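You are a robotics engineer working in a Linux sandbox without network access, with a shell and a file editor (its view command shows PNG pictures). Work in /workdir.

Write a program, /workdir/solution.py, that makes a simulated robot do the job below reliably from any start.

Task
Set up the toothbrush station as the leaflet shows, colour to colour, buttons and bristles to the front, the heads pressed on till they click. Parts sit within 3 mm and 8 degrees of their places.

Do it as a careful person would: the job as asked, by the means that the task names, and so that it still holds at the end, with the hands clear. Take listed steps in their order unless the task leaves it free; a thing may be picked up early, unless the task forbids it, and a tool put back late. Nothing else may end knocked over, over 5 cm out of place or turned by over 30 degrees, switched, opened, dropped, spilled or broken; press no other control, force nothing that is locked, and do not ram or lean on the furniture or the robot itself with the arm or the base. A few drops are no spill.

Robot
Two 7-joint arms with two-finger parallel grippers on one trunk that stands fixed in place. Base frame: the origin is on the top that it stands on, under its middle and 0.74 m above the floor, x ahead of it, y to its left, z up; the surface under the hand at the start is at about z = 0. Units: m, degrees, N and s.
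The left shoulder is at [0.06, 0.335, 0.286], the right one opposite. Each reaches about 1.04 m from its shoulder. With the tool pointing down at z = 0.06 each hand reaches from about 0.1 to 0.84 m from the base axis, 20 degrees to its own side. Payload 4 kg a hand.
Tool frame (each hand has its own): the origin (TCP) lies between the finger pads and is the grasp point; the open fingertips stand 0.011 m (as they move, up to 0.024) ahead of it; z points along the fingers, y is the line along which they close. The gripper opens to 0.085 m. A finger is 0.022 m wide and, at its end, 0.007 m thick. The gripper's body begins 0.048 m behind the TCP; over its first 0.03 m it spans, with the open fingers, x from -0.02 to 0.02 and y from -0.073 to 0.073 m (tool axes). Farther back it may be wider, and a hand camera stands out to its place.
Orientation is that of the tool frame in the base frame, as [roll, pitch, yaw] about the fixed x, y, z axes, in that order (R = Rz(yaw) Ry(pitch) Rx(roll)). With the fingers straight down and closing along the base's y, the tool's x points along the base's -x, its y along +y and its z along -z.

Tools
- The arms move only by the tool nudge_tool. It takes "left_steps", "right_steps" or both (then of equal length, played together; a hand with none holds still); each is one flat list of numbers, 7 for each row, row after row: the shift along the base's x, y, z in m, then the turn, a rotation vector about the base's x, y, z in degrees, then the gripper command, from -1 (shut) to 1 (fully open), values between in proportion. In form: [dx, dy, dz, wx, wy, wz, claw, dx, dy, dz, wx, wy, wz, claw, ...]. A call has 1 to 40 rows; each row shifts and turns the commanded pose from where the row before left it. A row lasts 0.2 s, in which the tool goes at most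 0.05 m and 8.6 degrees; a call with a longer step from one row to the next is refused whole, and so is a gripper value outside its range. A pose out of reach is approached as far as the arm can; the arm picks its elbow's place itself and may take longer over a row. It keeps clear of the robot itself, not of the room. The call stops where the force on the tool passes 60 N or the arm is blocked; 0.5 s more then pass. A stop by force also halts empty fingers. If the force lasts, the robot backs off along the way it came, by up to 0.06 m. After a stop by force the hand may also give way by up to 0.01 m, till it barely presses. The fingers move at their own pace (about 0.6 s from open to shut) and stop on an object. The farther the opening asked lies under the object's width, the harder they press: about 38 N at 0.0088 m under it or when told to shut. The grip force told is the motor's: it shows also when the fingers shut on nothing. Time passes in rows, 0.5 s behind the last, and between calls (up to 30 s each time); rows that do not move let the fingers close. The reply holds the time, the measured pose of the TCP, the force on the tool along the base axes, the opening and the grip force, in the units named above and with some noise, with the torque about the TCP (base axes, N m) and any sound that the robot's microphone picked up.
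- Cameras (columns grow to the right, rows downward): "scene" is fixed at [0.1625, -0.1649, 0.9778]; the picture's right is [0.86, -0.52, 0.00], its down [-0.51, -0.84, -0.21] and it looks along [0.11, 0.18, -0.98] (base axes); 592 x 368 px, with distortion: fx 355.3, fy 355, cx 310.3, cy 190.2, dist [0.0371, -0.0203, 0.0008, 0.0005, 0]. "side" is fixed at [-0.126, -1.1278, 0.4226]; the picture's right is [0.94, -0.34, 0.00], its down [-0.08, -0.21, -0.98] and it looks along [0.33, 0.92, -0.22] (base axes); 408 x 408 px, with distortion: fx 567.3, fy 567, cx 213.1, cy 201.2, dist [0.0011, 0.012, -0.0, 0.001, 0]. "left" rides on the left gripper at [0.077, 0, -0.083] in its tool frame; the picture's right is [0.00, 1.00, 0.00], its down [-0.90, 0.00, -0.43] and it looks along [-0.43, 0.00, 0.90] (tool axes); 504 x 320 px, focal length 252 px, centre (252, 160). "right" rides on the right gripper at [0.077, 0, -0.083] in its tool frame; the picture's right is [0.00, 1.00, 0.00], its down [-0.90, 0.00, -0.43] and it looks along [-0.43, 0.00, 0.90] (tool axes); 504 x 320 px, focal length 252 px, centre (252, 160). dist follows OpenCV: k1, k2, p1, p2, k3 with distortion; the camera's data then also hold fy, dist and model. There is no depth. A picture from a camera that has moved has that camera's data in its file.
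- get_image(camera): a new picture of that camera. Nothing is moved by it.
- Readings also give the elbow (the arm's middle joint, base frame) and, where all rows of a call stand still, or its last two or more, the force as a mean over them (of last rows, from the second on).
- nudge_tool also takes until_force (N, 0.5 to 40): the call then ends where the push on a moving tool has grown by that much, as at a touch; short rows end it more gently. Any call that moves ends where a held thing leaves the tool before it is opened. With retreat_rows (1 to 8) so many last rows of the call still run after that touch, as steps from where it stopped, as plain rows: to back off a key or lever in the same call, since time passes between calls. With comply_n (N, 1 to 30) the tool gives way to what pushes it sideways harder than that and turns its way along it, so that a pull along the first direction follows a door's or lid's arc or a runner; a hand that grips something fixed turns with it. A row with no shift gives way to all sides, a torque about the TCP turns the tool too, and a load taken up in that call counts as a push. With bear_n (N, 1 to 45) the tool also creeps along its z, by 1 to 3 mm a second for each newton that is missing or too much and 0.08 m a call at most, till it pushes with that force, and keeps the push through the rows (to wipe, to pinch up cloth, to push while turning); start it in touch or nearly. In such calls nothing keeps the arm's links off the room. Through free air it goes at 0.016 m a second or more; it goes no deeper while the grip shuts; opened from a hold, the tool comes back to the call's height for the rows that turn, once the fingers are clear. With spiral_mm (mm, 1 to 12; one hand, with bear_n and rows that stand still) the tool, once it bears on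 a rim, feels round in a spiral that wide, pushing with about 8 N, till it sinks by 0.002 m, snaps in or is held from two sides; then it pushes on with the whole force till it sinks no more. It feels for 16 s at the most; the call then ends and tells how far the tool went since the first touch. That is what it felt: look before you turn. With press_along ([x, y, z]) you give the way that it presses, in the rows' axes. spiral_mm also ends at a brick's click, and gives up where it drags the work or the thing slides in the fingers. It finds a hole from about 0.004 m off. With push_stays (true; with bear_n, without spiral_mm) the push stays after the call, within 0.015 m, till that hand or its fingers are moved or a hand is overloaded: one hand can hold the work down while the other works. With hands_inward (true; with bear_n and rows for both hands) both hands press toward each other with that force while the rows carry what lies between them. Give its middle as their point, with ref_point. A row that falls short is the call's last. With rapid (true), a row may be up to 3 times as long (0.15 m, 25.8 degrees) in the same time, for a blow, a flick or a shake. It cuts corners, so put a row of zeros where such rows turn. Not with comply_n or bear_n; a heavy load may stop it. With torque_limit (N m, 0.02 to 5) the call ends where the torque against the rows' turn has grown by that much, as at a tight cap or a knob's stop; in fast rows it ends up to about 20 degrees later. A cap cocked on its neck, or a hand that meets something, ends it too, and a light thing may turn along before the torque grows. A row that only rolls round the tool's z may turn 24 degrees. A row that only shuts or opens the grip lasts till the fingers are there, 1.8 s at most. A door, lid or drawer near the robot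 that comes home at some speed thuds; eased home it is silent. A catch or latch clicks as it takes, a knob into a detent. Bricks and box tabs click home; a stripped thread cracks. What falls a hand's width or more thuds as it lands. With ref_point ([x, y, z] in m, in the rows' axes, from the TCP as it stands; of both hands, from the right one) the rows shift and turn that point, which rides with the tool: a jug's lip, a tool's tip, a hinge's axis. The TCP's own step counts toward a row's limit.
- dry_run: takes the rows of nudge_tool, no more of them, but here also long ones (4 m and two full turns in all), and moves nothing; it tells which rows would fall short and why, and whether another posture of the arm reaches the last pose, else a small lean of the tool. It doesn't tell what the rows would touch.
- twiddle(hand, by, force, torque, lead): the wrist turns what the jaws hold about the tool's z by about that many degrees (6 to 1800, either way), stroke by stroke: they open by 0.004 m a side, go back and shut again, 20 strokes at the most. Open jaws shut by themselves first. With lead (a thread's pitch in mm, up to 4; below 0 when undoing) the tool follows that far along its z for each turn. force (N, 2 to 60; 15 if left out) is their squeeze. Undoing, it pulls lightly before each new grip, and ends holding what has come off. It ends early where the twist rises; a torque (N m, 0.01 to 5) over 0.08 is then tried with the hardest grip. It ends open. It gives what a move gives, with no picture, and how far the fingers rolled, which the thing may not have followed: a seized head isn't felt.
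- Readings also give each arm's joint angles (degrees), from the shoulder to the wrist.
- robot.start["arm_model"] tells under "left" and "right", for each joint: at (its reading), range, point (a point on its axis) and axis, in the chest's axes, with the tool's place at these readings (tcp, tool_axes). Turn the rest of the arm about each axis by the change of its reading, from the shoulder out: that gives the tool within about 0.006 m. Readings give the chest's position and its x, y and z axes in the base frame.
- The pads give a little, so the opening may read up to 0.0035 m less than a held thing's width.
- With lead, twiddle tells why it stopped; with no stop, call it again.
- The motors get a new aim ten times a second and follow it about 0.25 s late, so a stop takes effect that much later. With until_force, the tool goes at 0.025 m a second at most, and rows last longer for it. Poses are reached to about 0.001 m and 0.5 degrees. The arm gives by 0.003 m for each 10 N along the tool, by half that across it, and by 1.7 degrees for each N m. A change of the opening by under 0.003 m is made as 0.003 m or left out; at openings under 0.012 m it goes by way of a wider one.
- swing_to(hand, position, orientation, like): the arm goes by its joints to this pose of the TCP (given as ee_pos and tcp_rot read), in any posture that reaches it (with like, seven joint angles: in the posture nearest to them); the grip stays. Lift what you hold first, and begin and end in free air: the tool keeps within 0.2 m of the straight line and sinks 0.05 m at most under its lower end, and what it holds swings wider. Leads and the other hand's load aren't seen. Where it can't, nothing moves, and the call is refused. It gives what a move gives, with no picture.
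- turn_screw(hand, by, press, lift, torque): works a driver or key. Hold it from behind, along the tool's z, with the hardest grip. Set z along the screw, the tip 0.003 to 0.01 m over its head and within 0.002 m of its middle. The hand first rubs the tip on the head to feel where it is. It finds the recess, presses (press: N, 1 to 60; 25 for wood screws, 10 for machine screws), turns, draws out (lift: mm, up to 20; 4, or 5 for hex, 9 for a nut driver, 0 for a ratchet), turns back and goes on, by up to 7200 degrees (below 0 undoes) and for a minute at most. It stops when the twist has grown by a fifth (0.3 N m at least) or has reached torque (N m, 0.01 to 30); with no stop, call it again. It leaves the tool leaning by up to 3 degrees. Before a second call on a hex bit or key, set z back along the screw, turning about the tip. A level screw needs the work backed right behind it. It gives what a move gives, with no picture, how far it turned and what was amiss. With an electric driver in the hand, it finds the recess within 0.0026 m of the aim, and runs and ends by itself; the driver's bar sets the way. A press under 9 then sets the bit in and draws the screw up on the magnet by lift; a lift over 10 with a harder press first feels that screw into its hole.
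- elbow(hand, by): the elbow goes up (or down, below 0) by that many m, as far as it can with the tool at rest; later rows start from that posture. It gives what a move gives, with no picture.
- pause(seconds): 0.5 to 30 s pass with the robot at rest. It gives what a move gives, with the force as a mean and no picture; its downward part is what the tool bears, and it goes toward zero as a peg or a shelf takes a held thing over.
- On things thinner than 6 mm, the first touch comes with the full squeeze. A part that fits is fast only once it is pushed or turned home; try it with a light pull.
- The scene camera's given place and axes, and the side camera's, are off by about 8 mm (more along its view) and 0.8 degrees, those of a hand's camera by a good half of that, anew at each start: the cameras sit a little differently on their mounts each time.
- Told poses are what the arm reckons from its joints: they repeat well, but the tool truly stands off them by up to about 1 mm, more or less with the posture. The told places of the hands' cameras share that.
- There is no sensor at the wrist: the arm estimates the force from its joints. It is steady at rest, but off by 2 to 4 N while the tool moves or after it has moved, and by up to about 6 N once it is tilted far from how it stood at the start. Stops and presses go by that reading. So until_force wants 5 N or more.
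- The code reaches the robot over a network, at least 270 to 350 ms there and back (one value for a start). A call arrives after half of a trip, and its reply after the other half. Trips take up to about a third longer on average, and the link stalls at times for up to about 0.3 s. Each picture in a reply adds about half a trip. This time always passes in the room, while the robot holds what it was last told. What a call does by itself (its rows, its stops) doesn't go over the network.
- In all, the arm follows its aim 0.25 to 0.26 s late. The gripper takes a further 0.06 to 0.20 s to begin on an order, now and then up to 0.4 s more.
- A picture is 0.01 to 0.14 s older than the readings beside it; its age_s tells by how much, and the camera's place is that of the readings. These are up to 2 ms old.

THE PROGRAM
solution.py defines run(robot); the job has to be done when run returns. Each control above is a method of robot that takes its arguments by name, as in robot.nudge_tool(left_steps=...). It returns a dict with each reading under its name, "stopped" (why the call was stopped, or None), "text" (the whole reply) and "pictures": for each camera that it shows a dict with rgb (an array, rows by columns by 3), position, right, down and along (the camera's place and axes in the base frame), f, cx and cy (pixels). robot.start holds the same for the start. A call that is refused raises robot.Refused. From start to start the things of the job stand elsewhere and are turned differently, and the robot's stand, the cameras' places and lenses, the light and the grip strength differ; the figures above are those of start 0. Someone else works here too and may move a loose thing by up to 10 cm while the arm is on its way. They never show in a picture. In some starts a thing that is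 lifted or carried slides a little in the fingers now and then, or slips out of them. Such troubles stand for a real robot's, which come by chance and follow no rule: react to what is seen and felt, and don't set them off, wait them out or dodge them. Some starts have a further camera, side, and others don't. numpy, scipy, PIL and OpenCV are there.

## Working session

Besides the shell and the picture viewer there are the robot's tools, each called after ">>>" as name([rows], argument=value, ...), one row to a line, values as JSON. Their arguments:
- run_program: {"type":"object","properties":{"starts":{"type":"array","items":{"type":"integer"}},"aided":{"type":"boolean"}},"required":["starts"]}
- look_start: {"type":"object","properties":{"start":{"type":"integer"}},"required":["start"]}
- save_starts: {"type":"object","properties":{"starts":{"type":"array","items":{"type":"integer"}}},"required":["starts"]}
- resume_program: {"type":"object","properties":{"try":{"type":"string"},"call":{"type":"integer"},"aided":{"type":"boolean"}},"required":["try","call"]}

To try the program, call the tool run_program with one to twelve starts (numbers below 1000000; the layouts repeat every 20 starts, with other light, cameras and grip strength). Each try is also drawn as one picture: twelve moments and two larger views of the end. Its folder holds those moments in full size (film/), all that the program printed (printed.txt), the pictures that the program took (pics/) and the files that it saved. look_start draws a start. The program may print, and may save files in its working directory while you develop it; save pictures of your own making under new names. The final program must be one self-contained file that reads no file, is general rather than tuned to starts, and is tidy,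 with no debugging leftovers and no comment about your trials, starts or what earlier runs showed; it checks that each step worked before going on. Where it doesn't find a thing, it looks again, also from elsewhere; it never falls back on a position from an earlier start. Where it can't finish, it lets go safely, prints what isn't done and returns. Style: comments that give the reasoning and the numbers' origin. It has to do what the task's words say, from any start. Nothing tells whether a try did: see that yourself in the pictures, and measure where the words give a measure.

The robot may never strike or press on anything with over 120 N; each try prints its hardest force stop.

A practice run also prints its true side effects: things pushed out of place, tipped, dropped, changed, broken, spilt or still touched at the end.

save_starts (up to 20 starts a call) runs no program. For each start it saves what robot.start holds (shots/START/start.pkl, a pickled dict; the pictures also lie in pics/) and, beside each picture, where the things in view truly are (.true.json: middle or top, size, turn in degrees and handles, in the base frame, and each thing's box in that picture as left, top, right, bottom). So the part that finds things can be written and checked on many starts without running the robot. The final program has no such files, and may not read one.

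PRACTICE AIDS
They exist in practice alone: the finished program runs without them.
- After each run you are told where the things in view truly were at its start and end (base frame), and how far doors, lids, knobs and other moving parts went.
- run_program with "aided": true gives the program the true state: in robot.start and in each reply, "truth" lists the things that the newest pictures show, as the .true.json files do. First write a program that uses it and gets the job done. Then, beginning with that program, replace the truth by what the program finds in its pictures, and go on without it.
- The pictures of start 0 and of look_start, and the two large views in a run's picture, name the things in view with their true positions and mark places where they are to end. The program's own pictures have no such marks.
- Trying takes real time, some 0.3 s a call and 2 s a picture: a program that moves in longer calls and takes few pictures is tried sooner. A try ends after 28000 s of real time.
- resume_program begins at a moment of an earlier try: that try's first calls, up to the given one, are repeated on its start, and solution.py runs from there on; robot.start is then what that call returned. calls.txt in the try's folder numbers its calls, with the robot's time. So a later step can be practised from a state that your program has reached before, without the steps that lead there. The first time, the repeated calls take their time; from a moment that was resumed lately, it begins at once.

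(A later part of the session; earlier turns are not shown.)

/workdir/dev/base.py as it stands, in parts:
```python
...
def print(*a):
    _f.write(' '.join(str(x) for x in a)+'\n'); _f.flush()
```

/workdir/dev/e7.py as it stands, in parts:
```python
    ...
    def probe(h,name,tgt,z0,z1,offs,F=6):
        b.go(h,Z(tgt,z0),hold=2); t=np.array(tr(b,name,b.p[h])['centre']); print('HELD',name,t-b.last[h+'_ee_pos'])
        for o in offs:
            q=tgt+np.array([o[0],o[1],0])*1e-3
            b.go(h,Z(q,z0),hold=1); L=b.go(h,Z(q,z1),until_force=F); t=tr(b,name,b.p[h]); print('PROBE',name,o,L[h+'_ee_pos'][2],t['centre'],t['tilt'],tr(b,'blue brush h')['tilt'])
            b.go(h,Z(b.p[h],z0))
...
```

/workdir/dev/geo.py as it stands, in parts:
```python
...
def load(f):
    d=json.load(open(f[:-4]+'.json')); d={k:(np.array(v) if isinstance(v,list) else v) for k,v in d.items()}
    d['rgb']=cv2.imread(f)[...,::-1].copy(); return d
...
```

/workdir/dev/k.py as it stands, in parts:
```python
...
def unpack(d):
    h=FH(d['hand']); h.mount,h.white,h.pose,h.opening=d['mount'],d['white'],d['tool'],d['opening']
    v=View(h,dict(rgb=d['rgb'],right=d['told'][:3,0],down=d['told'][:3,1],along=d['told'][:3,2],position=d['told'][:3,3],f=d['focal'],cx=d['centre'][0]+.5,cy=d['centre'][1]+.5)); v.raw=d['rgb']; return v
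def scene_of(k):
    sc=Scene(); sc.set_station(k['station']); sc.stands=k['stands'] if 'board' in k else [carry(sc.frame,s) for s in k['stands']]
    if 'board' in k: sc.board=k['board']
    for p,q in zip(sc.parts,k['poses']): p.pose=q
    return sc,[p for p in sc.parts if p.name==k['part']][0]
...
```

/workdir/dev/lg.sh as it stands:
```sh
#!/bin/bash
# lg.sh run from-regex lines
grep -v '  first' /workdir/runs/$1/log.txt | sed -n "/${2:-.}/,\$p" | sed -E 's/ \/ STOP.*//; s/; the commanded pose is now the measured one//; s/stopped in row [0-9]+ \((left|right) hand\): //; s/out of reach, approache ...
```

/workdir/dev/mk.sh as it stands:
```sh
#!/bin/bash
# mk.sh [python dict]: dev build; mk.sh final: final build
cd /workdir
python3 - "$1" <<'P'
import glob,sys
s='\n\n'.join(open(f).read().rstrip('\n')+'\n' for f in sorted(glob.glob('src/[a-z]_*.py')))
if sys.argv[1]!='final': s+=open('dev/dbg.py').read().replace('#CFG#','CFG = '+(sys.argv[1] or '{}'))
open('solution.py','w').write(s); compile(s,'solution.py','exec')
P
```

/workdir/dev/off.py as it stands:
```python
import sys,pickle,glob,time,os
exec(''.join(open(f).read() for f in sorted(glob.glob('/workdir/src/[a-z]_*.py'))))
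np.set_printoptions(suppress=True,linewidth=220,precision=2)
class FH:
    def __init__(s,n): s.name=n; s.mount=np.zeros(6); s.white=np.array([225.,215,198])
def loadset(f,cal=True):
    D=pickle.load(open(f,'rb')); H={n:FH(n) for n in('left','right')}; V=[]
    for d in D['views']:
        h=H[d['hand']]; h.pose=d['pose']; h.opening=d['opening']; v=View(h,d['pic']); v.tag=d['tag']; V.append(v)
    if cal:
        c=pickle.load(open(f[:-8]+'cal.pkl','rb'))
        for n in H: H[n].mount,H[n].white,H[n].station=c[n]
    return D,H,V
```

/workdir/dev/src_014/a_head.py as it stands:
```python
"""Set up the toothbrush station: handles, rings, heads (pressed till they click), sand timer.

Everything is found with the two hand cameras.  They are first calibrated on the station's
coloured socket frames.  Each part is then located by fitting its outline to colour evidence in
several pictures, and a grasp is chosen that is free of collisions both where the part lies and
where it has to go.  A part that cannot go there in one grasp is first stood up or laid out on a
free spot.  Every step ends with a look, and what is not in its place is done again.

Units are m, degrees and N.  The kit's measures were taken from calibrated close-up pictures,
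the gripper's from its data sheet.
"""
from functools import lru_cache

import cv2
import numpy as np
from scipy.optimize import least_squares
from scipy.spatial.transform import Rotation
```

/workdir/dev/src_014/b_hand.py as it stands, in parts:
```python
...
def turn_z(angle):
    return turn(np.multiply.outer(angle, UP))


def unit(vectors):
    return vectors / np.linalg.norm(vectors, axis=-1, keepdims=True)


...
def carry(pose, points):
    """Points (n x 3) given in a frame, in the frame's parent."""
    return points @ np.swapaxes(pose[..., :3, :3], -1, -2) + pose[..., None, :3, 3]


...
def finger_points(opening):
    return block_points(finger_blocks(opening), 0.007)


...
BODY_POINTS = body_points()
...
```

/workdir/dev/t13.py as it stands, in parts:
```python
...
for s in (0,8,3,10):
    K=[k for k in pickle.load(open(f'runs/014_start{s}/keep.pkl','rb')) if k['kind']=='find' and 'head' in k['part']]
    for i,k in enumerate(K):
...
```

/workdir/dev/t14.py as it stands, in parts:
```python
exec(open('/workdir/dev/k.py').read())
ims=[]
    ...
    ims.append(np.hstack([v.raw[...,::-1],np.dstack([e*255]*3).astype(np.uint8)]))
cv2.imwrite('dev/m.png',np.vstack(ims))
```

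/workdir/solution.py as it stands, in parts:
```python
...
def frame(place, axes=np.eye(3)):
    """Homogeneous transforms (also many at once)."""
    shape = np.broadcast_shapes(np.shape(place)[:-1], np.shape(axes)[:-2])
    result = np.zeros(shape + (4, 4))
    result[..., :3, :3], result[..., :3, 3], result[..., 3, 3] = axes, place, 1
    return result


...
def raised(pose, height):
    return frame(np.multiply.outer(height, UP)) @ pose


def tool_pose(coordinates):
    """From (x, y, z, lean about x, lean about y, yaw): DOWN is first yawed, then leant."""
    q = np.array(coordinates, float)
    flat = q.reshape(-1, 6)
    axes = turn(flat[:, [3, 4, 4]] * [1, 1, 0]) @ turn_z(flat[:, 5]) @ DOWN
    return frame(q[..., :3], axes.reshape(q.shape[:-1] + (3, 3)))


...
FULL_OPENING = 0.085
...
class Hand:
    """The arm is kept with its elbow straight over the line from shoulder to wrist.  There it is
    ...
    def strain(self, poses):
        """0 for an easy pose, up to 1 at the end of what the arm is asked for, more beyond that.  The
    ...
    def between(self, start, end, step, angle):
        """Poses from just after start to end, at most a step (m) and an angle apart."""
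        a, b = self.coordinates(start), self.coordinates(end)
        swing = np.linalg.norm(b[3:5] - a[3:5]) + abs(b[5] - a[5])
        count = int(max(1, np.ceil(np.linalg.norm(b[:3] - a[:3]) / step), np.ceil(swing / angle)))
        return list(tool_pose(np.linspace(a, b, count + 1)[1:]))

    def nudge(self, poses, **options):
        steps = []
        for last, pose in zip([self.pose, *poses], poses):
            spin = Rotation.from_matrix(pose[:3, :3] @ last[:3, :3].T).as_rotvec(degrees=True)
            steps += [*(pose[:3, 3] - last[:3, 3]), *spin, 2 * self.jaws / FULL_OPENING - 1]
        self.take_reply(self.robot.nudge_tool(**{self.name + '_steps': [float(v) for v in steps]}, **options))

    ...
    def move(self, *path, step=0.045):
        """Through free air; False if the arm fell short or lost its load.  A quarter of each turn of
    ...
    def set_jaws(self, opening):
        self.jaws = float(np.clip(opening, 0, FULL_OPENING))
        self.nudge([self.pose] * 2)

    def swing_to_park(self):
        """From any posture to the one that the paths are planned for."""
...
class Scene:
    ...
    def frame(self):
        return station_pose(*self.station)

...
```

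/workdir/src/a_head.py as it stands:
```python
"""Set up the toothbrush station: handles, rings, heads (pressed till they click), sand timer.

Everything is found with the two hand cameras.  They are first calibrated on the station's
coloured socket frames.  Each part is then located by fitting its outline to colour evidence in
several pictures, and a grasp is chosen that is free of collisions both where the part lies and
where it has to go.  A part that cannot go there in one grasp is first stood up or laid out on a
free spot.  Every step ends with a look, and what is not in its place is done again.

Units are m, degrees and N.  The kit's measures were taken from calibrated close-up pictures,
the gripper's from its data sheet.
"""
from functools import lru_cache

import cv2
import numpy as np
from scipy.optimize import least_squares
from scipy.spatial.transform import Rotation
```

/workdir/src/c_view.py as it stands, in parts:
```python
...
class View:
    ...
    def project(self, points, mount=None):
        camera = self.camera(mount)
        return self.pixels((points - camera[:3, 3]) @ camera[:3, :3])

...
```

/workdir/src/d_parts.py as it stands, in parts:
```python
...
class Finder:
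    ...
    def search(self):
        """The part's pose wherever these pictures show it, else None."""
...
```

```bash
cd /workdir; dev/lg.sh 014_start3 'find blue ring' 24 230; cat dev/t7.py; python3 - <<'E'
import json,glob,numpy as np
for s in range(20):
    T={}
    for f in glob.glob(f'shots/{s}/pics/*.true.json'):
        j=json.load(open(f)); j=j['things'] if isinstance(j,dict) else j
        for t in j: T[t['name'],tuple(t['centre'])]=t
    o=[]
    for t in T.values():
        if 'ring' in t['name'] or 'timer' in t['name']:
            c=np.array(t['centre']); d=[np.hypot(c[0]-.06,c[1]-.335),np.hypot(c[0]-.06,c[1]+.335),np.hypot(c[0],c[1])]
            if min(d)<.135 or t['tilt'] not in (0,180): o.append(f"{t['name'][:4]} {(c*1e3).round().astype(int).tolist()} t{t['tilt']} d{min(d)*1e3:.0f}{'LRM'[np.argmin(d)]}")
    print(s,' | '.join(o))
E
```

```text
200|427s find blue ring l [99 399 4] t0 err[0.6 0.5 -0.5] Tt0 y-4.0 c0.94 v1.7
200|427s plan l hold0 final lean 40>40 yaw 197 cost 3.2 stop 0
207|440s ! nudge_tool left hand OOR: row 2 (row 2: the arm would meet the robot's body; short by 0.001 m and 3.0 degrees)
207|440s ! move failed left [0.11 0.41 0.07 -12.44 37.20 207.14] [0.11 0.40 0.05 -11.46 38.32 196.65] [-41 38 -14 139 20 45 -20]
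207|440s ! SETBACK the hand did not get over it
214|452s ! nudge_tool the left upper arm leant on something, up to 35 N / the arm was blocked (upper arm on something outside)
214|452s ! move failed left [0.16 0.41 0.07 0.63 44.78 299.47] [-0.01 0.44 0.14 0.00 -45.00 240.00] [-46 55 -49 128 38 70 -156]
215|455s ! nudge_tool the left upper arm leant on something, up to 9 N
220|468s find blue ring l [99 399 4] t0 err[1.0 -0.1 -0.5] Tt0 y-4.0 c0.94 v1.8
220|468s plan l hold0 final lean 45>45 yaw 192 cost 4.8 stop 0
223|477s ! nudge_tool left hand OOR: row 7 (row 7: the arm would meet the robot's body; short by 0.007 m and 3.0 degrees)
223|477s ! move failed left [0.11 0.41 0.21 -9.03 40.92 193.01] [0.11 0.40 0.05 -9.14 44.06 191.72] [-61 19 -43 131 15 78 -6]
223|477s ! SETBACK the hand did not get over it
233|500s find blue ring l [99 399 4] t0 err[0.8 -0.3 -0.5] Tt0 y-4.0 c0.93 v1.8
233|500s plan l hold0 final lean 40>40 yaw 201 cost 4.5 stop 0
236|510s ! nudge_tool left hand OOR: row 11 (row 11: the arm would meet the robot's body; short by 0.012 m and 5.0 degrees)
236|510s ! move failed left [0.10 0.41 0.20 -13.83 33.02 203.27] [0.11 0.40 0.05 -14.49 37.28 201.24] [-75 13 -45 132 13 75 -3]
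236|510s ! SETBACK the hand did not get over it
246|532s find blue ring l [99 399 4] t11 err[0.5 -0.5 -0.8] Tt0 y-4.0 c0.95 v2.0
246|532s ! plan None
246|532s ! SETBACK there is no room for the fingers
254|554s find blue ring l [98 399 5] t0 err[0.4 -0.2 -0.5] Tt0 y-4.0 c0.96 v2.0
254|554s plan l hold0 final lean 40>40 yaw 202 cost 5.3 stop 0
257|563s ! nudge_tool left hand OOR: row 11 (row 11: the arm would meet the robot's body; short by 0.011 m and 5.0 degrees)
# offline planner test on the true layouts
exec(open('/workdir/dev/off.py').read())
import re
st=pickle.load(open('/workdir/shots/8/start.pkl','rb'))
Rb=type('R',(),dict(start=st))()
def layout(n):
    b=open('/workdir/dev/tr.txt').read().split('--- ')[1+n].strip().split('\n')[1:]
    T=[(m[1],np.array(eval(m[2])),float(m[4]),float(m[5])) for m in (re.match(r'\s*(.*?) (\[.*?\]) (\[.*?\]) (\S+) (\S+)',l) for l in b)]
    sc=Scene(); S=[t for t in T if 'station' in t[0]][0][1]; sc.set_station([S[0],S[1],0]); hs=list(sc.heads)
    for name,c,yaw,tilt in T:
        if 'head' in name: p=hs.pop(0); p.pose=frame(c+[.0035,0,0])
        elif 'handle' in name or 'ring' in name or 'timer' in name:
            p=[p for p in sc.parts if p.name==name.replace(' brush','')][0]; R=np.eye(3)
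            if 0<tilt<180: R=turn([0,-tilt,0]) if not (n==10 and 'timer' in name) else turn([tilt,0,0])
            if 'ring' in name and tilt==90: R=turn_z(yaw)@R
            p.pose=frame(c,R)
            if tilt in(0,90,180): p.pose=raised(p.pose,-sc.ground().gap(p.pose,p.hull))
        else: continue
        if hasattr(p,'stand'): sc.stands.append(p.stand+np.r_[(p.pose[:3,3]-S)[:2],0])
    return sc
def say(m,p):
    h=m.hand; a=h.coordinates(m.pick); b=h.coordinates(m.rest@m.grip)
    return f"{h.name[0]}{p.holds.index(m.hold)}{'' if m.final else '*'} {lean_of(m.pick):.0f}/{a[5]:.0f}>{lean_of(m.rest@m.grip):.0f}/{b[5]:.0f} c{getattr(m,'total',m.cost):.1f}"
if __name__=='__main__':
  for n in map(int,sys.argv[1:]):
    sc=layout(n); H=[Hand(Rb,'left'),Hand(Rb,'right')]; act=H[0]; out=[]; t0=time.time()
    for p in sc.parts:
        for k in range(3):
            m=Planner(sc,H,p).plan(act)
            if m is None: out.append(p.name+' NONE'); break
            act=h=m.hand; h.pose=m.pick; h.jaws=m.hold.width; h.load=carry(np.linalg.inv(m.grip),p.skin[::7])
            r=Room(sc,h,[p]).route(raised(m.rest@m.grip,p.entry+.008)); h.load=None
            out.append(say(m,p)+(' NOROUTE' if r is None else f' z{r[0][2,3]-m.pick[2,3]:.2f}')); p.pose=m.rest
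            if m.final: break
    print(n,f'{time.time()-t0:.0f}s',' | '.join(out),flush=True)
0 
1 
2 sand [126, -131, 12] t90 d182M
3 blue [98, 399, 5] t0 d74L | pink [167, 289, 14] t0 d116L
4 
5 
6 blue [173, 272, 5] t0 d129L | sand [132, -272, 12] t90 d96R
7 oran [281, 316, 10] t51 d222L | sand [172, -194, 12] t90 d180R
8 sand [122, -15, 12] t90 d123M
9 
10 oran [162, 291, 9] t90 d111L | pink [157, 390, 5] t0 d112L | sand [244, -301, 12] t90 d187R
11 blue [145, 319, 5] t0 d86L | sand [124, -56, 12] t90 d136M
12 
13 
14 
15 
16 
17 sand [123, -68, 12] t90 d141M
18 
19 pink [206, 48, 9] t90 d212M
```

```bash
cd /workdir; dev/mk.sh final; cat >> solution.py <<'E'


def run(robot):
    import pickle
    rng = np.random.default_rng(0); out = []; trims = []
    H = [Hand(robot, 'left'), Hand(robot, 'right')]
    for h in H: h.swing_to_park()
    h = H[0]
    def rows(poses):
        steps = []
        for last, pose in zip([h.pose, *poses], poses):
            spin = Rotation.from_matrix(pose[:3, :3] @ last[:3, :3].T).as_rotvec(degrees=True)
            steps += [*(pose[:3, 3] - last[:3, 3]), *spin, 2 * h.jaws / FULL_OPENING - 1]
        return [float(v) for v in steps]
    for jaws, n in ((0.03, 330), (0.085, 90)):
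        h.set_jaws(jaws); k = 0
        while k < n:
            mast = k % 4 == 3
            c = np.array([0, 0]) if mast else np.array([.06, .335])
            b = rng.uniform(-60, 60) if mast else rng.uniform(-80, 80); z = rng.choice([.015, .015, .06, .12, .2, .28]); lean = rng.uniform(0 if mast else 15, 60); ld = b + rng.uniform(-100, 100)
            yaw = rng.uniform(0, 360); d = np.array([np.cos(np.radians(b)), np.sin(np.radians(b))])
            lv = lean * np.array([-np.sin(np.radians(ld)), np.cos(np.radians(ld))])
            P = [tool_pose([*(c + r * d), z, *lv, yaw]) for r in (0.22, 0.09, 0.03)]
            if max(h.strain(P[0]), h.strain(P[1])) > 1: continue
            k += 1
            path = h.between(h.pose, P[0], 0.15, 30) + [P[2]]
            try: txt = robot.dry_run(left_steps=rows(path))['text']
            except robot.Refused as e: txt = 'REFUSED ' + str(e)
            out.append(dict(jaws=jaws, P=P, n=len(path), txt=txt, mast=mast))
    pickle.dump(out, open('probe.pkl', 'wb'))
    h.set_jaws(0.03)
    def err(t): return np.r_[(h.pose[:3, 3] - t[:3, 3]) * 1e3, Rotation.from_matrix(h.pose[:3, :3] @ t[:3, :3].T).as_rotvec(degrees=True)].round(2).tolist()
    for i in range(10):
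        t = tool_pose([rng.uniform(.28, .36), rng.uniform(0, .25), .26, *rng.uniform(-15, 15, 2), rng.uniform(90, 230)])
        h.move(raised(t, .03), t); e = [err(t)]
        for j in range(4):
            if i % 2: h.nudge(h.between(h.pose, t, .01, 4))
            else: h.nudge([frame(t[:3, 3], h.pose[:3, :3])])
            e.append(err(t))
        h.nudge([h.pose] * 2); e.append(err(t))
        trims.append(e)
    pickle.dump(trims, open('trims.pkl', 'wb'))
E
```

```text
(no output)
```

>>> run_program(starts=[3])

```text
start 3: the program ran to its end; ended at 239 s after 497 calls; force stops 0; side effects: none; picture: runs/015_start3/film.png
truly, at the start (base frame, m): blue brush handle middle [0.32, 0.19, 0.084], turned -90.0 degrees; blue brush ring middle [0.098, 0.399, 0.005], turned -4.0 degrees; orange brush handle middle [0.32, 0.32, 0.084], turned -90.0 degrees; orange brush ring middle [0.175, 0.118, 0.014], turned 105.0 degrees; pink brush handle middle [0.32, 0.255, 0.084], turned -90.0 degrees; pink brush ring middle [0.167, 0.289, 0.014], turned 171.0 degrees; sand timer middle [0.181, -0.245, 0.047], turned -173.0 degrees; sonic brush head middle [0.312, -0.135, 0.044], turned -90.0 degrees; sonic brush head middle [0.312, -0.195, 0.044], turned -90.0 degrees; sonic brush head middle [0.312, -0.255, 0.044], turned -90.0 degrees; toothbrush leaflet middle [0.534, 0.024, 0.133], turned -90.0 degrees; toothbrush station middle [0.25, 0.03, 0.021], turned -90.0 degrees; green work board middle [0.26, 0.03, 0.012], turned -90.0 degrees
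truly, at the end (base frame, m): blue brush handle middle [0.32, 0.19, 0.084], turned -90.0 degrees; blue brush ring middle [0.098, 0.399, 0.005], turned -4.0 degrees; orange brush handle middle [0.32, 0.32, 0.084], turned -90.0 degrees; orange brush ring middle [0.175, 0.118, 0.014], turned 105.0 degrees; pink brush handle middle [0.32, 0.255, 0.084], turned -90.0 degrees; pink brush ring middle [0.167, 0.289, 0.014], turned 171.0 degrees; sand timer middle [0.181, -0.245, 0.047], turned -173.0 degrees; sonic brush head middle [0.312, -0.135, 0.044], turned -90.0 degrees; sonic brush head middle [0.312, -0.195, 0.044], turned -90.0 degrees; sonic brush head middle [0.312, -0.255, 0.044], turned -90.0 degrees; toothbrush station middle [0.25, 0.03, 0.021], turned -90.0 degrees; green work board middle [0.26, 0.03, 0.012], turned -90.0 degrees; toothbrush leaflet middle [0.534, 0.024, 0.133], turned -90.0 degrees
```

```bash
cd /workdir; python3 - <<'E'
import pickle,re
from collections import Counter
O=pickle.load(open('runs/015_start3/probe.pkl','rb'))
for o in O[:4]: print(o['n'],o['txt'][:420].replace('\n',' // '))
print(Counter(re.sub(r'[\d.]+','#',m) for o in O for m in re.findall(r'row \d+: ([^;)]*)',o['txt'])))
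for e in pickle.load(open('runs/015_start3/trims.pkl','rb')):
    print(' > '.join('%.1f %.1f %.1f|%.1f %.1f %.1f'%tuple(x) for x in e))
E
```

```text
5 left hand would fall short: row 5 (row 5: the arm would meet the robot's body; short by 0.053 m and 0.0 degrees; no clear posture reaches the last pose from here)
4 left hand would fall short: row 4 (row 4: the arm would meet the robot's body; short by 0.052 m and 0.0 degrees; no clear posture reaches the last pose from here)
4 left hand would fall short: row 4 (row 4: the arm would meet the robot's body; short by 0.053 m and 0.0 degrees; no clear posture reaches the last pose from here)
6 left hand would fall short: row 6 (row 6: the arm would meet the robot's body; short by 0.024 m and 0.0 degrees; no clear posture reaches the last pose from here)
Counter({"the arm would meet the robot's body": 382, 'the arm would meet the other arm': 8, 'joint # at its end (# is at the shoulder': 4})
-0.3 0.4 -0.3|0.1 -0.0 0.4 > -0.2 0.8 0.2|0.0 -0.1 0.5 > 0.4 -0.8 0.0|0.0 -0.1 0.5 > 0.8 0.3 0.0|0.0 -0.1 0.5 > -0.7 -0.5 0.1|0.0 -0.1 0.5 > -0.6 -0.4 0.0|0.0 -0.1 0.5
0.3 -0.0 -0.7|0.2 0.2 -0.4 > 0.2 -0.0 -0.2|0.2 0.2 0.1 > 0.2 0.3 0.8|-0.0 -0.3 0.1 > 0.1 0.2 -0.3|-0.3 0.3 0.2 > -0.1 -0.9 -0.2|0.1 0.1 0.1 > -0.1 -1.0 -0.2|0.1 0.1 0.1
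-0.8 0.6 0.1|0.3 -0.4 -0.2 > 0.2 0.1 0.3|0.1 -0.4 -0.3 > 0.1 0.1 0.3|0.2 -0.3 -0.2 > 0.1 0.1 0.3|0.1 -0.4 -0.3 > 0.2 0.3 -1.0|0.2 -0.3 -0.2 > 0.3 0.3 -0.9|0.1 -0.4 -0.3
0.1 1.1 -0.5|-0.0 0.0 0.3 > -0.1 -0.1 1.2|-0.2 -0.1 -0.2 > -0.1 -0.1 -0.7|-0.1 -0.1 -0.2 > 0.2 -0.2 -0.5|0.2 0.1 0.2 > -0.0 -0.7 0.6|0.3 0.2 0.2 > -0.0 -0.6 0.6|0.3 0.1 0.1
-0.8 -0.4 0.3|0.1 0.1 -0.2 > -0.2 0.8 0.1|0.1 0.1 -0.2 > 0.7 0.6 0.3|0.1 0.1 -0.2 > 0.0 -0.5 0.4|0.1 0.1 -0.2 > -0.8 -0.2 -1.1|0.1 0.1 -0.2 > -0.8 -0.2 -1.1|0.1 0.1 -0.2
-0.5 0.4 -1.0|0.1 0.0 -0.2 > 0.1 -0.2 0.3|0.1 -0.1 -0.2 > 0.2 -0.2 0.2|0.1 -0.1 0.3 > 0.2 -0.1 0.0|-0.3 0.1 -0.2 > -0.7 0.4 0.3|0.1 -0.1 0.3 > -0.7 0.3 0.2|0.1 -0.1 0.3
-0.2 -0.7 -0.6|0.2 0.2 -0.1 > -0.0 0.5 -0.2|0.1 0.1 -0.1 > 0.4 0.4 0.6|0.1 0.2 -0.1 > -0.2 -0.8 0.5|0.1 0.1 -0.1 > 0.3 0.5 -1.0|0.1 0.2 -0.1 > 0.2 0.5 -0.8|0.1 0.1 -0.1
-0.3 0.3 0.0|0.1 0.1 -0.0 > 0.2 -0.9 0.7|0.1 -0.0 -0.0 > 0.0 0.8 -0.7|0.1 -0.0 -0.0 > -0.6 -0.1 0.6|0.1 -0.0 -0.0 > 0.7 -0.5 -0.5|-0.4 0.2 -0.0 > 0.6 -0.5 -0.3|-0.4 0.2 -0.0
-0.4 0.0 -1.1|-0.1 0.2 -0.2 > 0.4 0.0 0.8|-0.1 0.1 -0.1 > -0.6 0.2 -0.3|-0.1 0.2 -0.1 > 0.4 -0.1 -0.2|-0.1 0.1 -0.1 > 0.3 -0.1 -0.2|-0.1 0.1 -0.1 > 0.3 -0.1 -0.2|-0.1 0.1 -0.1
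-0.7 -0.5 -0.2|0.1 0.2 -0.0 > 0.6 -0.2 0.0|0.1 0.2 -0.0 > -0.5 0.1 -0.3|-0.1 -0.2 -0.0 > -0.4 0.1 -0.3|-0.1 -0.2 -0.0 > 0.5 -0.4 0.9|0.1 0.2 -0.0 > 0.4 -0.4 0.8|0.1 0.2 -0.0
```

```bash
cd /workdir; cat > dev/t15.py <<'E'
exec(open('/workdir/dev/off.py').read())
import re
O=pickle.load(open('runs/015_start3/probe.pkl','rb'))
st=pickle.load(open('/workdir/shots/8/start.pkl','rb')); h=Hand(type('R',(),dict(start=st))(),'left')
B=[]
for o in O:
    m=re.search(r"row %d: the arm would meet the robot's body; short by ([\d.]+) m and ([\d.]+)"%o['n'],o['txt'])
    first=re.search(r'fall short: rows? (\d+)',o['txt'])
    if m and int(first[1])==o['n']:
        d=unit(o['P'][0][:3,3]-o['P'][2][:3,3]); B.append((o,frame(o['P'][2][:3,3]+d*float(m[1]),o['P'][2][:3,:3])))
if __name__=='__main__':
  print(len(B))
  for mast in (0,1):
    for z in (.015,.06,.12,.2,.28):
      for jaws in (.03,.085):
        R=[]
        for o,p in B:
            if o['mast']==mast and abs(p[2,3]-z)<.002 and o['jaws']==jaws:
                c=np.array([0,0]) if mast else np.array([.06,.335])
                f=np.linalg.norm(carry(p,finger_points(jaws))[:,:2]-c,axis=1).min(); b=np.linalg.norm(carry(p,BODY_POINTS)[:,:2]-c,axis=1).min()
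                R.append((np.linalg.norm(p[:2,3]-c),f,b,min(f,b)))
        if R: R=np.array(R)*1e3; print(mast,z,jaws,len(R),'tcp',np.percentile(R[:,0],[0,50,90,100]).round(),'fing',np.percentile(R[:,1],[0,50,90,100]).round(),'min',np.percentile(R[:,3],[0,10,50,90,100]).round())
E
OMP_NUM_THREADS=1 python3 dev/t15.py
```

```text
373
0 0.015 0.03 46 tcp [ 52.  78.  87. 101.] fing [25. 47. 56. 60.] min [25. 32. 46. 55. 60.]
0 0.015 0.085 21 tcp [ 58.  95. 103. 118.] fing [27. 59. 61. 68.] min [27. 41. 58. 60. 61.]
0 0.06 0.03 31 tcp [ 78.  91.  94. 149.] fing [ 55.  60.  61. 133.] min [ 43.  57.  59.  60. 120.]
0 0.06 0.085 9 tcp [ 55. 100. 107. 113.] fing [53. 59. 60. 60.] min [53. 56. 59. 60. 60.]
0 0.12 0.03 34 tcp [ 79.  90.  94. 219.] fing [ 53.  59.  60. 187.] min [ 53.  57.  59.  60. 187.]
0 0.12 0.085 6 tcp [69. 87. 95. 97.] fing [55. 58. 59. 60.] min [55. 55. 58. 59. 60.]
0 0.2 0.03 53 tcp [ 72.  91.  97. 115.] fing [47. 58. 63. 91.] min [32. 51. 58. 60. 64.]
0 0.2 0.085 13 tcp [ 82. 104. 128. 129.] fing [54. 60. 68. 88.] min [41. 48. 59. 67. 68.]
0 0.28 0.03 74 tcp [ 72.  86. 101. 177.] fing [ 27.  57.  67. 144.] min [  4.  31.  54.  66. 144.]
0 0.28 0.085 16 tcp [ 66. 102. 128. 202.] fing [ 43.  60.  66. 166.] min [ 18.  33.  57.  66. 166.]
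1 0.015 0.03 26 tcp [ 63.  76. 100. 103.] fing [32. 45. 50. 78.] min [ 3. 23. 41. 48. 49.]
1 0.015 0.085 10 tcp [ 51.  96. 109. 110.] fing [35. 49. 55. 60.] min [ 1.  2. 44. 53. 54.]
1 0.06 0.03 8 tcp [ 67.  77.  91. 104.] fing [12. 51. 62. 78.] min [ 2.  9. 31. 50. 56.]
1 0.06 0.085 1 tcp [75. 75. 75. 75.] fing [20. 20. 20. 20.] min [20. 20. 20. 20. 20.]
1 0.12 0.03 20 tcp [40. 52. 57. 60.] fing [ 0. 19. 32. 42.] min [ 0.  4. 11. 23. 27.]
1 0.12 0.085 3 tcp [36. 45. 52. 54.] fing [ 3. 16. 44. 51.] min [3. 3. 3. 5. 6.]
1 0.2 0.03 2 tcp [34. 37. 39. 40.] fing [ 1.  8. 13. 15.] min [1. 1. 3. 4. 5.]
```

```bash
cd /workdir; cat dev/ik.py | head -60; grep -h "^[0-9]*|[0-9]*s end" runs/014_*/log.txt
```

```text
import sys,pickle,re; sys.path.insert(0,'/workdir')
exec(open('/workdir/src/a_head.py').read()+open('/workdir/src/b_hand.py').read())
np.set_printoptions(suppress=True,precision=1,linewidth=200)
st=pickle.load(open('/workdir/shots/8/start.pkl','rb'))
def fk(m,q):
    T=np.eye(4); P=[];A=[]
    for p,a,d in zip(np.array(m['point']),np.array(m['axis']),q-np.array(m['at'])):
        a=a/np.linalg.norm(a); P.append(carry(T,p[None])[0]); A.append(T[:3,:3]@a); R=turn(a*d); T=T@frame(p-R@p,R)
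    T=T@frame(m['tcp'],np.array(m['tool_axes']).T); T[2,3]+=.2857; P=np.array(P)+[0,0,.2857]; A=np.array(A)
    return T,np.r_[np.cross(A,T[:3,3]-P).T,A.T],P
def track(m,q,path,W):
    for G in path:
        for _ in range(3):
            T,J,_=fk(m,q); e=np.r_[G[:3,3]-T[:3,3],Rotation.from_matrix(G[:3,:3]@T[:3,:3].T).as_rotvec()]
            q=q+np.degrees(W*(np.linalg.pinv(J*W)@e))
    return q
d=pickle.load(open('/workdir/runs/011_start8/data.pkl','rb'))['views']; L=open('/workdir/runs/011_start8/log.txt').read().strip().split('\n')
Q=[np.array(eval(l[l.rindex('['):])) for l in L]
for i in (1,2,3,4,5,7,8,9,10,11):
    n=d[i]['hand']; h=Hand(type('R',(),dict(start=st))(),n); m=st['arm_model'][n]
    q=track(m,Q[i-1],h.between(d[i-1]['pose'],d[i]['pose'],.02,4),np.ones(7)); print(n,Q[i],q-Q[i])
398|888s end pics 81 elbows 18 max elbow y-wall -0.171 real 878s cpu 109
669|1602s end pics 132 elbows 19 max elbow y-wall -0.255 real 1785s cpu 187
725|1685s end pics 152 elbows 24 max elbow y-wall -0.037 real 1681s cpu 199
1485|3801s end pics 257 elbows 16 max elbow y-wall -0.121 real 4703s cpu 350
```

```bash
cd /workdir; for s in 0 8 3 10; do echo "== $s"; grep -E '\| *[0-9]+s (load|insert|! insert|! nudge_tool.*(spiral|felt|sank|left the tool))' runs/014_start$s/log.txt | awk '{print}' | sed -E 's/ S \[.*//; s/ true / T/' | cut -c1-210 | head -17; done; grep -h -o -E "(felt|sank|spiral)[^/]*" runs/01[34]_*/log.txt | sed -E 's/[0-9.]+/#/g' | sort | uniq -c; grep -c "left the tool" runs/01[34]*/log.txt
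```

```text
== 0
53|144s load [300 -106 128] t0 y-0 err[-0.4 0.3 -2.3] Tt0 y-89.0 
57|152s insert off [0.2 -0.0 -1.8] F [0 1 2]
84|212s load [299 -55 128] t0 y0 err[-0.8 0.4 -2.4] Tt0 y-99.0 
89|230s ! nudge_tool stopped in row 2 (left hand): it sank and bears again, or is held from two sides; the commanded pose is now the measured one / STOP stopped in row 2 (left hand): it sank and bears again, or
89|230s insert off [-3.1 1.1 -1.9] F [0 0 0]
118|290s load [299 -1 128] t0 y1 err[-0.3 -0.2 -2.3] Tt0 y-96.0 
123|302s ! nudge_tool stopped in row 2 (left hand): it sank and bears again, or is held from two sides; the commanded pose is now the measured one / STOP stopped in row 2 (left hand): it sank and bears again, o
123|302s insert off [-1.7 -0.3 -2.0] F [1 1 2]
150|355s load [300 -105 192] t0 err[-0.1 -0.3 -0.4] Tt1 y60.0 
154|364s insert off [0.1 0.2 -0.0] F [1 -0 2]
177|408s load [300 -54 192] t0 err[-0.2 0.2 -0.4] Tt0 y-50.0 
180|416s insert off [0.6 -0.2 -0.3] F [1 1 1]
203|463s load [299 -2 191] t0 err[-0.8 -0.8 -0.1] Tt168 y-22.0 
208|488s insert off [5.6 -0.3 0.0] F [-1 1 7]
227|532s load [300 -106 223] t0 y0 err[-1.5 0.2 0.0] Tt0 y-88.0 
231|540s insert off [0.4 0.3 8.3] F [-0 2 2]
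278|636s load [299 -54 222] t0 y0 err[-1.0 0.8 0.3] Tt1 y-87.0 
== 8
56|149s ! nudge_tool stopped in row 7 (left hand): the held thing left the tool; the commanded pose is now the measured one / STOP stopped in row 7 (left hand): the held thing left the tool; the commanded pose 
138|358s load [299 -56 128] t0 y-0 err[-0.2 0.7 -2.8] Tt1 y-90.0 
142|366s insert off [0.1 -0.1 -1.6] F [1 -1 3]
169|426s load [299 -5 128] t1 y0 err[0.3 -0.7 -1.8] Tt0 y-96.0 
174|437s ! nudge_tool stopped in row 2 (left hand): it sank and bears again, or is held from two sides; the commanded pose is now the measured one / STOP stopped in row 2 (left hand): it sank and bears again, o
174|437s insert off [1.1 -0.5 -1.8] F [-1 -0 3]
201|491s load [300 49 128] t0 y0 err[0.3 -0.0 -0.2] Tt0 y-89.0 
205|499s insert off [-0.4 -0.4 0.4] F [0 0 2]
234|561s load [300 -56 192] t0 err[-0.9 0.3 -0.2] Tt0 y110.0 
238|570s insert off [-0.3 0.7 -0.0] F [-1 2 -1]
256|608s load [301 -3 192] t0 err[-0.2 -0.3 -0.1] Tt0 y-1.0 
260|617s insert off [0.1 0.5 0.2] F [-1 1 0]
284|665s load [300 48 191] t0 err[0.3 -0.1 -1.3] Tt4 y8.0 
288|674s insert off [0.2 -0.0 -0.1] F [2 -1 1]
306|714s load [302 -55 222] t0 y0 err[0.0 -0.8 0.2] Tt0 y-90.0 
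310|722s insert off [-0.1 -0.1 5.5] F [-1 2 -2]
338|789s load [300 -56 222] t0 y1 err[-0.4 -1.3 -0.5] Tt0 y-90.0 
== 3
59|141s load [251 -7 127] t0 y-0 err[0.7 0.0 -0.1] Tt0 y-91.0 
62|148s insert off [-0.3 -0.1 -0.1] F [-0 0 1]
90|203s load [251 45 128] t0 y-0 err[0.7 -0.4 -0.0] Tt0 y-82.0 
95|213s ! nudge_tool stopped in row 2 (left hand): it sank and bears again, or is held from two sides; the commanded pose is now the measured one / STOP stopped in row 2 (left hand): it sank and bears again, or
95|213s insert off [-0.8 -0.7 -0.2] F [-0 -0 2]
123|268s load [249 98 127] t0 y0 err[0.5 -1.3 0.4] Tt1 y-90.0 
128|278s ! nudge_tool stopped in row 2 (left hand): it sank and bears again, or is held from two sides; the commanded pose is now the measured one / STOP stopped in row 2 (left hand): it sank and bears again, o
128|278s insert off [0.9 -0.2 -0.1] F [1 0 3]
153|332s load [251 -7 192] t0 err[-0.1 -1.2 -0.1] Tt0 y166.0 
157|341s insert off [0.2 -0.0 0.1] F [-1 1 1]
183|393s load [250 46 192] t0 err[0.1 -0.5 1.7] Tt0 y100.0 
187|401s insert off [0.2 0.5 1.0] F [-1 0 1]
297|661s load [250 -7 221] t0 y0 err[-0.3 0.4 -0.7] Tt0 y-90.0 
301|668s insert off [0.4 0.5 5.6] F [0 0 -1]
501|1135s load [251 46 222] t0 y-0 err[0.3 0.3 -0.4] Tt0 y-89.0 
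503|1140s insert off [-0.3 0.3 9.6] F [-1 2 0]
526|1182s load [250 42 222] t2 y0 err[6.6 -0.1 -1.4] Tt12 y-89.0 
== 10
62|153s load [301 45 127] t0 y0 err[-0.2 -0.2 -0.6] Tt0 y-91.0 
66|161s insert off [0.5 -0.2 -0.3] F [0 -1 0]
93|217s load [300 96 129] t0 y1 err[0.5 -0.4 -0.2] Tt0 y-88.0 
97|225s insert off [0.3 -0.5 -0.1] F [-0 1 0]
124|281s load [299 150 128] t0 y1 err[-0.2 -0.4 -1.7] Tt0 y-100.0 
129|296s ! nudge_tool stopped in row 2 (left hand): it sank and bears again, or is held from two sides; the commanded pose is now the measured one / STOP stopped in row 2 (left hand): it sank and bears again, o
129|296s insert off [3.0 -0.4 -1.8] F [-2 1 1]
158|361s load [301 45 192] t0 err[-0.3 -0.0 -0.4] Tt1 y-64.0 
162|370s insert off [0.7 -0.2 0.3] F [-2 0 0]
212|481s load [299 149 192] t0 err[-0.6 0.2 0.2] Tt0 y80.0 
216|490s insert off [0.8 -0.0 -0.3] F [1 0 1]
268|613s load [301 46 223] t0 y1 err[-0.7 0.7 -0.2] Tt0 y-89.0 
272|620s insert off [0.5 0.3 10.2] F [-2 -0 1]
306|694s load [301 45 223] t0 y0 err[0.7 0.3 -0.4] Tt0 y-90.0 
313|720s load [302 47 218] t1 y0 err[1.5 0.5 0.4] Tt2 y-89.0 
320|745s load [301 44 217] t0 y1 err[0.2 0.1 -0.6] Tt2 y-89.0 
325|768s ! insert FAILED off [2.6 4.9 21.0] F [-4 -3 8]
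      8 sank and bears again, or is held from two sides; the commanded pose is now the measured one
      8 sank and bears again, or is held from two sides; the commanded pose is now the measured one 
runs/013_start0/log.txt:0
runs/014_start0/log.txt:0
runs/014_start10/log.txt:0
runs/014_start3/log.txt:0
runs/014_start8/log.txt:3
```

```bash
cd /workdir; for s in 0 3 10; do grep -E 'find (pink|orange|blue) handle|grasp w2[2-9]' runs/014_start$s/log.txt | sed -E 's/ true / T/; s/ handle//' | cut -c1-100 | head -9; done
```

```text
40|117s find pink l [369 155 82] t0 y-1 err[-0.7 -0.0 -1.9] Tt0 y-90.0 c0.98 v1.5
51|139s grasp w27.2 F33 [369 155 82] t0 y-1 err[-0.7 0.0 -1.9] Tt0 y-90.0
65|170s find pink l [300 -106 92] t0 y4 err[-0.2 0.4 0.0] Tt0 y-89.0 c0.99 v1.0
71|183s find orange l [369 220 82] t0 y10 err[-0.9 -0.1 -2.0] Tt0 y-90.0 c0.92 v1.5
82|207s grasp w28.9 F38 [369 220 82] t0 y10 err[-0.5 -0.0 -2.0] Tt0 y-90.0
98|249s find orange l [300 -54 92] t0 y0 err[-0.0 -0.5 0.0] Tt0 y-91.0 c0.97 v1.1
104|264s find blue l [369 90 82] t0 y6 err[-0.6 -0.4 -2.0] Tt0 y-90.0 c0.98 v1.5
116|287s grasp w28.6 F37 [369 90 82] t0 y6 err[-0.8 -0.4 -2.0] Tt0 y-90.0
131|319s find blue l [299 -2 92] t0 y9 err[-0.5 0.2 0.0] Tt0 y-91.0 c0.92 v1.2
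47|116s find pink l [320 254 84] t0 y2 err[0.4 -0.7 0.0] Tt0 y-90.0 c0.97 v1.5
57|136s grasp w27.4 F42 [320 254 84] t0 y2 err[0.5 -0.5 0.0] Tt0 y-90.0
70|164s find pink l [250 -6 92] t0 y1 err[0.0 -0.4 0.0] Tt0 y-91.0 c1.00 v1.1
76|177s find orange l [321 320 84] t0 y-9 err[0.7 -0.1 0.0] Tt0 y-90.0 c0.93 v1.5
88|198s grasp w28.9 F48 [321 320 84] t0 y-9 err[1.0 0.3 0.0] Tt0 y-90.0
104|232s find orange l [251 46 92] t0 y1 err[0.7 -0.3 0.0] Tt0 y-91.0 c0.98 v1.0
110|246s find blue l [320 189 84] t0 y3 err[0.4 -0.8 0.0] Tt0 y-90.0 c0.97 v1.5
121|265s grasp w27.4 F42 [320 189 84] t0 y3 err[0.5 0.1 0.0] Tt1 y-88.0
136|293s find blue l [251 97 92] t0 y6 err[0.7 -0.5 0.0] Tt0 y-90.0 c0.95 v1.2
49|126s find pink l [370 305 84] t0 y1 err[-0.0 0.0 0.0] Tt0 y-90.0 c0.97 v1.3
60|148s grasp w27.1 F39 [370 306 84] t0 y1 err[-0.0 0.6 0.0] Tt0 y-90.0
74|177s find pink l [301 45 92] t0 y-0 err[0.0 -0.4 0.0] Tt0 y-90.0 c0.99 v1.1
80|191s find orange l [370 371 84] t0 y-2 err[-0.3 0.8 0.0] Tt0 y-90.0 c0.91 v1.5
91|212s grasp w27.1 F40 [370 371 84] t0 y-2 err[0.0 0.8 0.0] Tt0 y-90.0
105|241s find orange l [300 97 92] t0 y2 err[-0.2 0.5 0.0] Tt0 y-88.0 c0.99 v1.1
111|257s find blue l [370 240 82] t0 y11 err[-0.1 0.0 -2.0] Tt0 y-90.0 c0.94 v1.5
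122|278s grasp w29.3 F45 [370 240 82] t0 y11 err[-0.3 0.0 -2.0] Tt0 y-90.0
137|312s find blue l [299 148 92] t0 y8 err[-0.8 -0.4 0.0] Tt0 y-89.0 c0.90 v1.0
```

```bash
cd /workdir; cat > dev/t16.py <<'E'
exec(open('/workdir/dev/k.py').read())
ims=[]
for s in (0,8,3,10):
    K=[k for k in pickle.load(open(f'runs/014_start{s}/keep.pkl','rb')) if k['kind']=='find' and k['part'] in('pink handle','orange handle','blue handle')]
    for k in K[-6::2]:
        sc,p=scene_of(k); t=[t for t in k['truth'] if t['name']==p.name.replace(' ',' brush ')][0]
        if t['tilt']>2: continue
        pose=frame(t['centre'],turn_z(t['yaw']+90))
        for d in k['views']:
            v=unpack(d); e=unit(v.eye-pose[:3,3])
            if e[0]>-.2: continue
            y,z=np.meshgrid(np.arange(-.015,.015,.00025),np.arange(.035,-.025,-.00025))
            P=carry(pose,np.stack([0*y-.0115,y,z],-1).reshape(-1,3)); px=v.project(P).reshape(*y.shape,2).astype(np.float32)
            im=cv2.remap(np.ascontiguousarray(v.raw[...,::-1]),px,None,cv2.INTER_CUBIC)
            for yy in (-.005,0,.005): im[::6,int((yy+.015)/.00025)]=(0,255,0)
            for zz in (0,.01,.02): im[int((.035-zz)/.00025),::6]=(0,255,0)
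            cv2.putText(im,'%d'%np.degrees(np.arctan2(e[1],-e[0])),(2,12),0,.45,(255,255,255)); ims.append(im)
ims+=[ims[0]*0]*(-len(ims)%9)
cv2.imwrite('dev/m.png',np.vstack([np.hstack(ims[i:i+9]) for i in range(0,len(ims),9)]))
E
OMP_NUM_THREADS=1 python3 dev/t16.py
```

```text
(no output)
```

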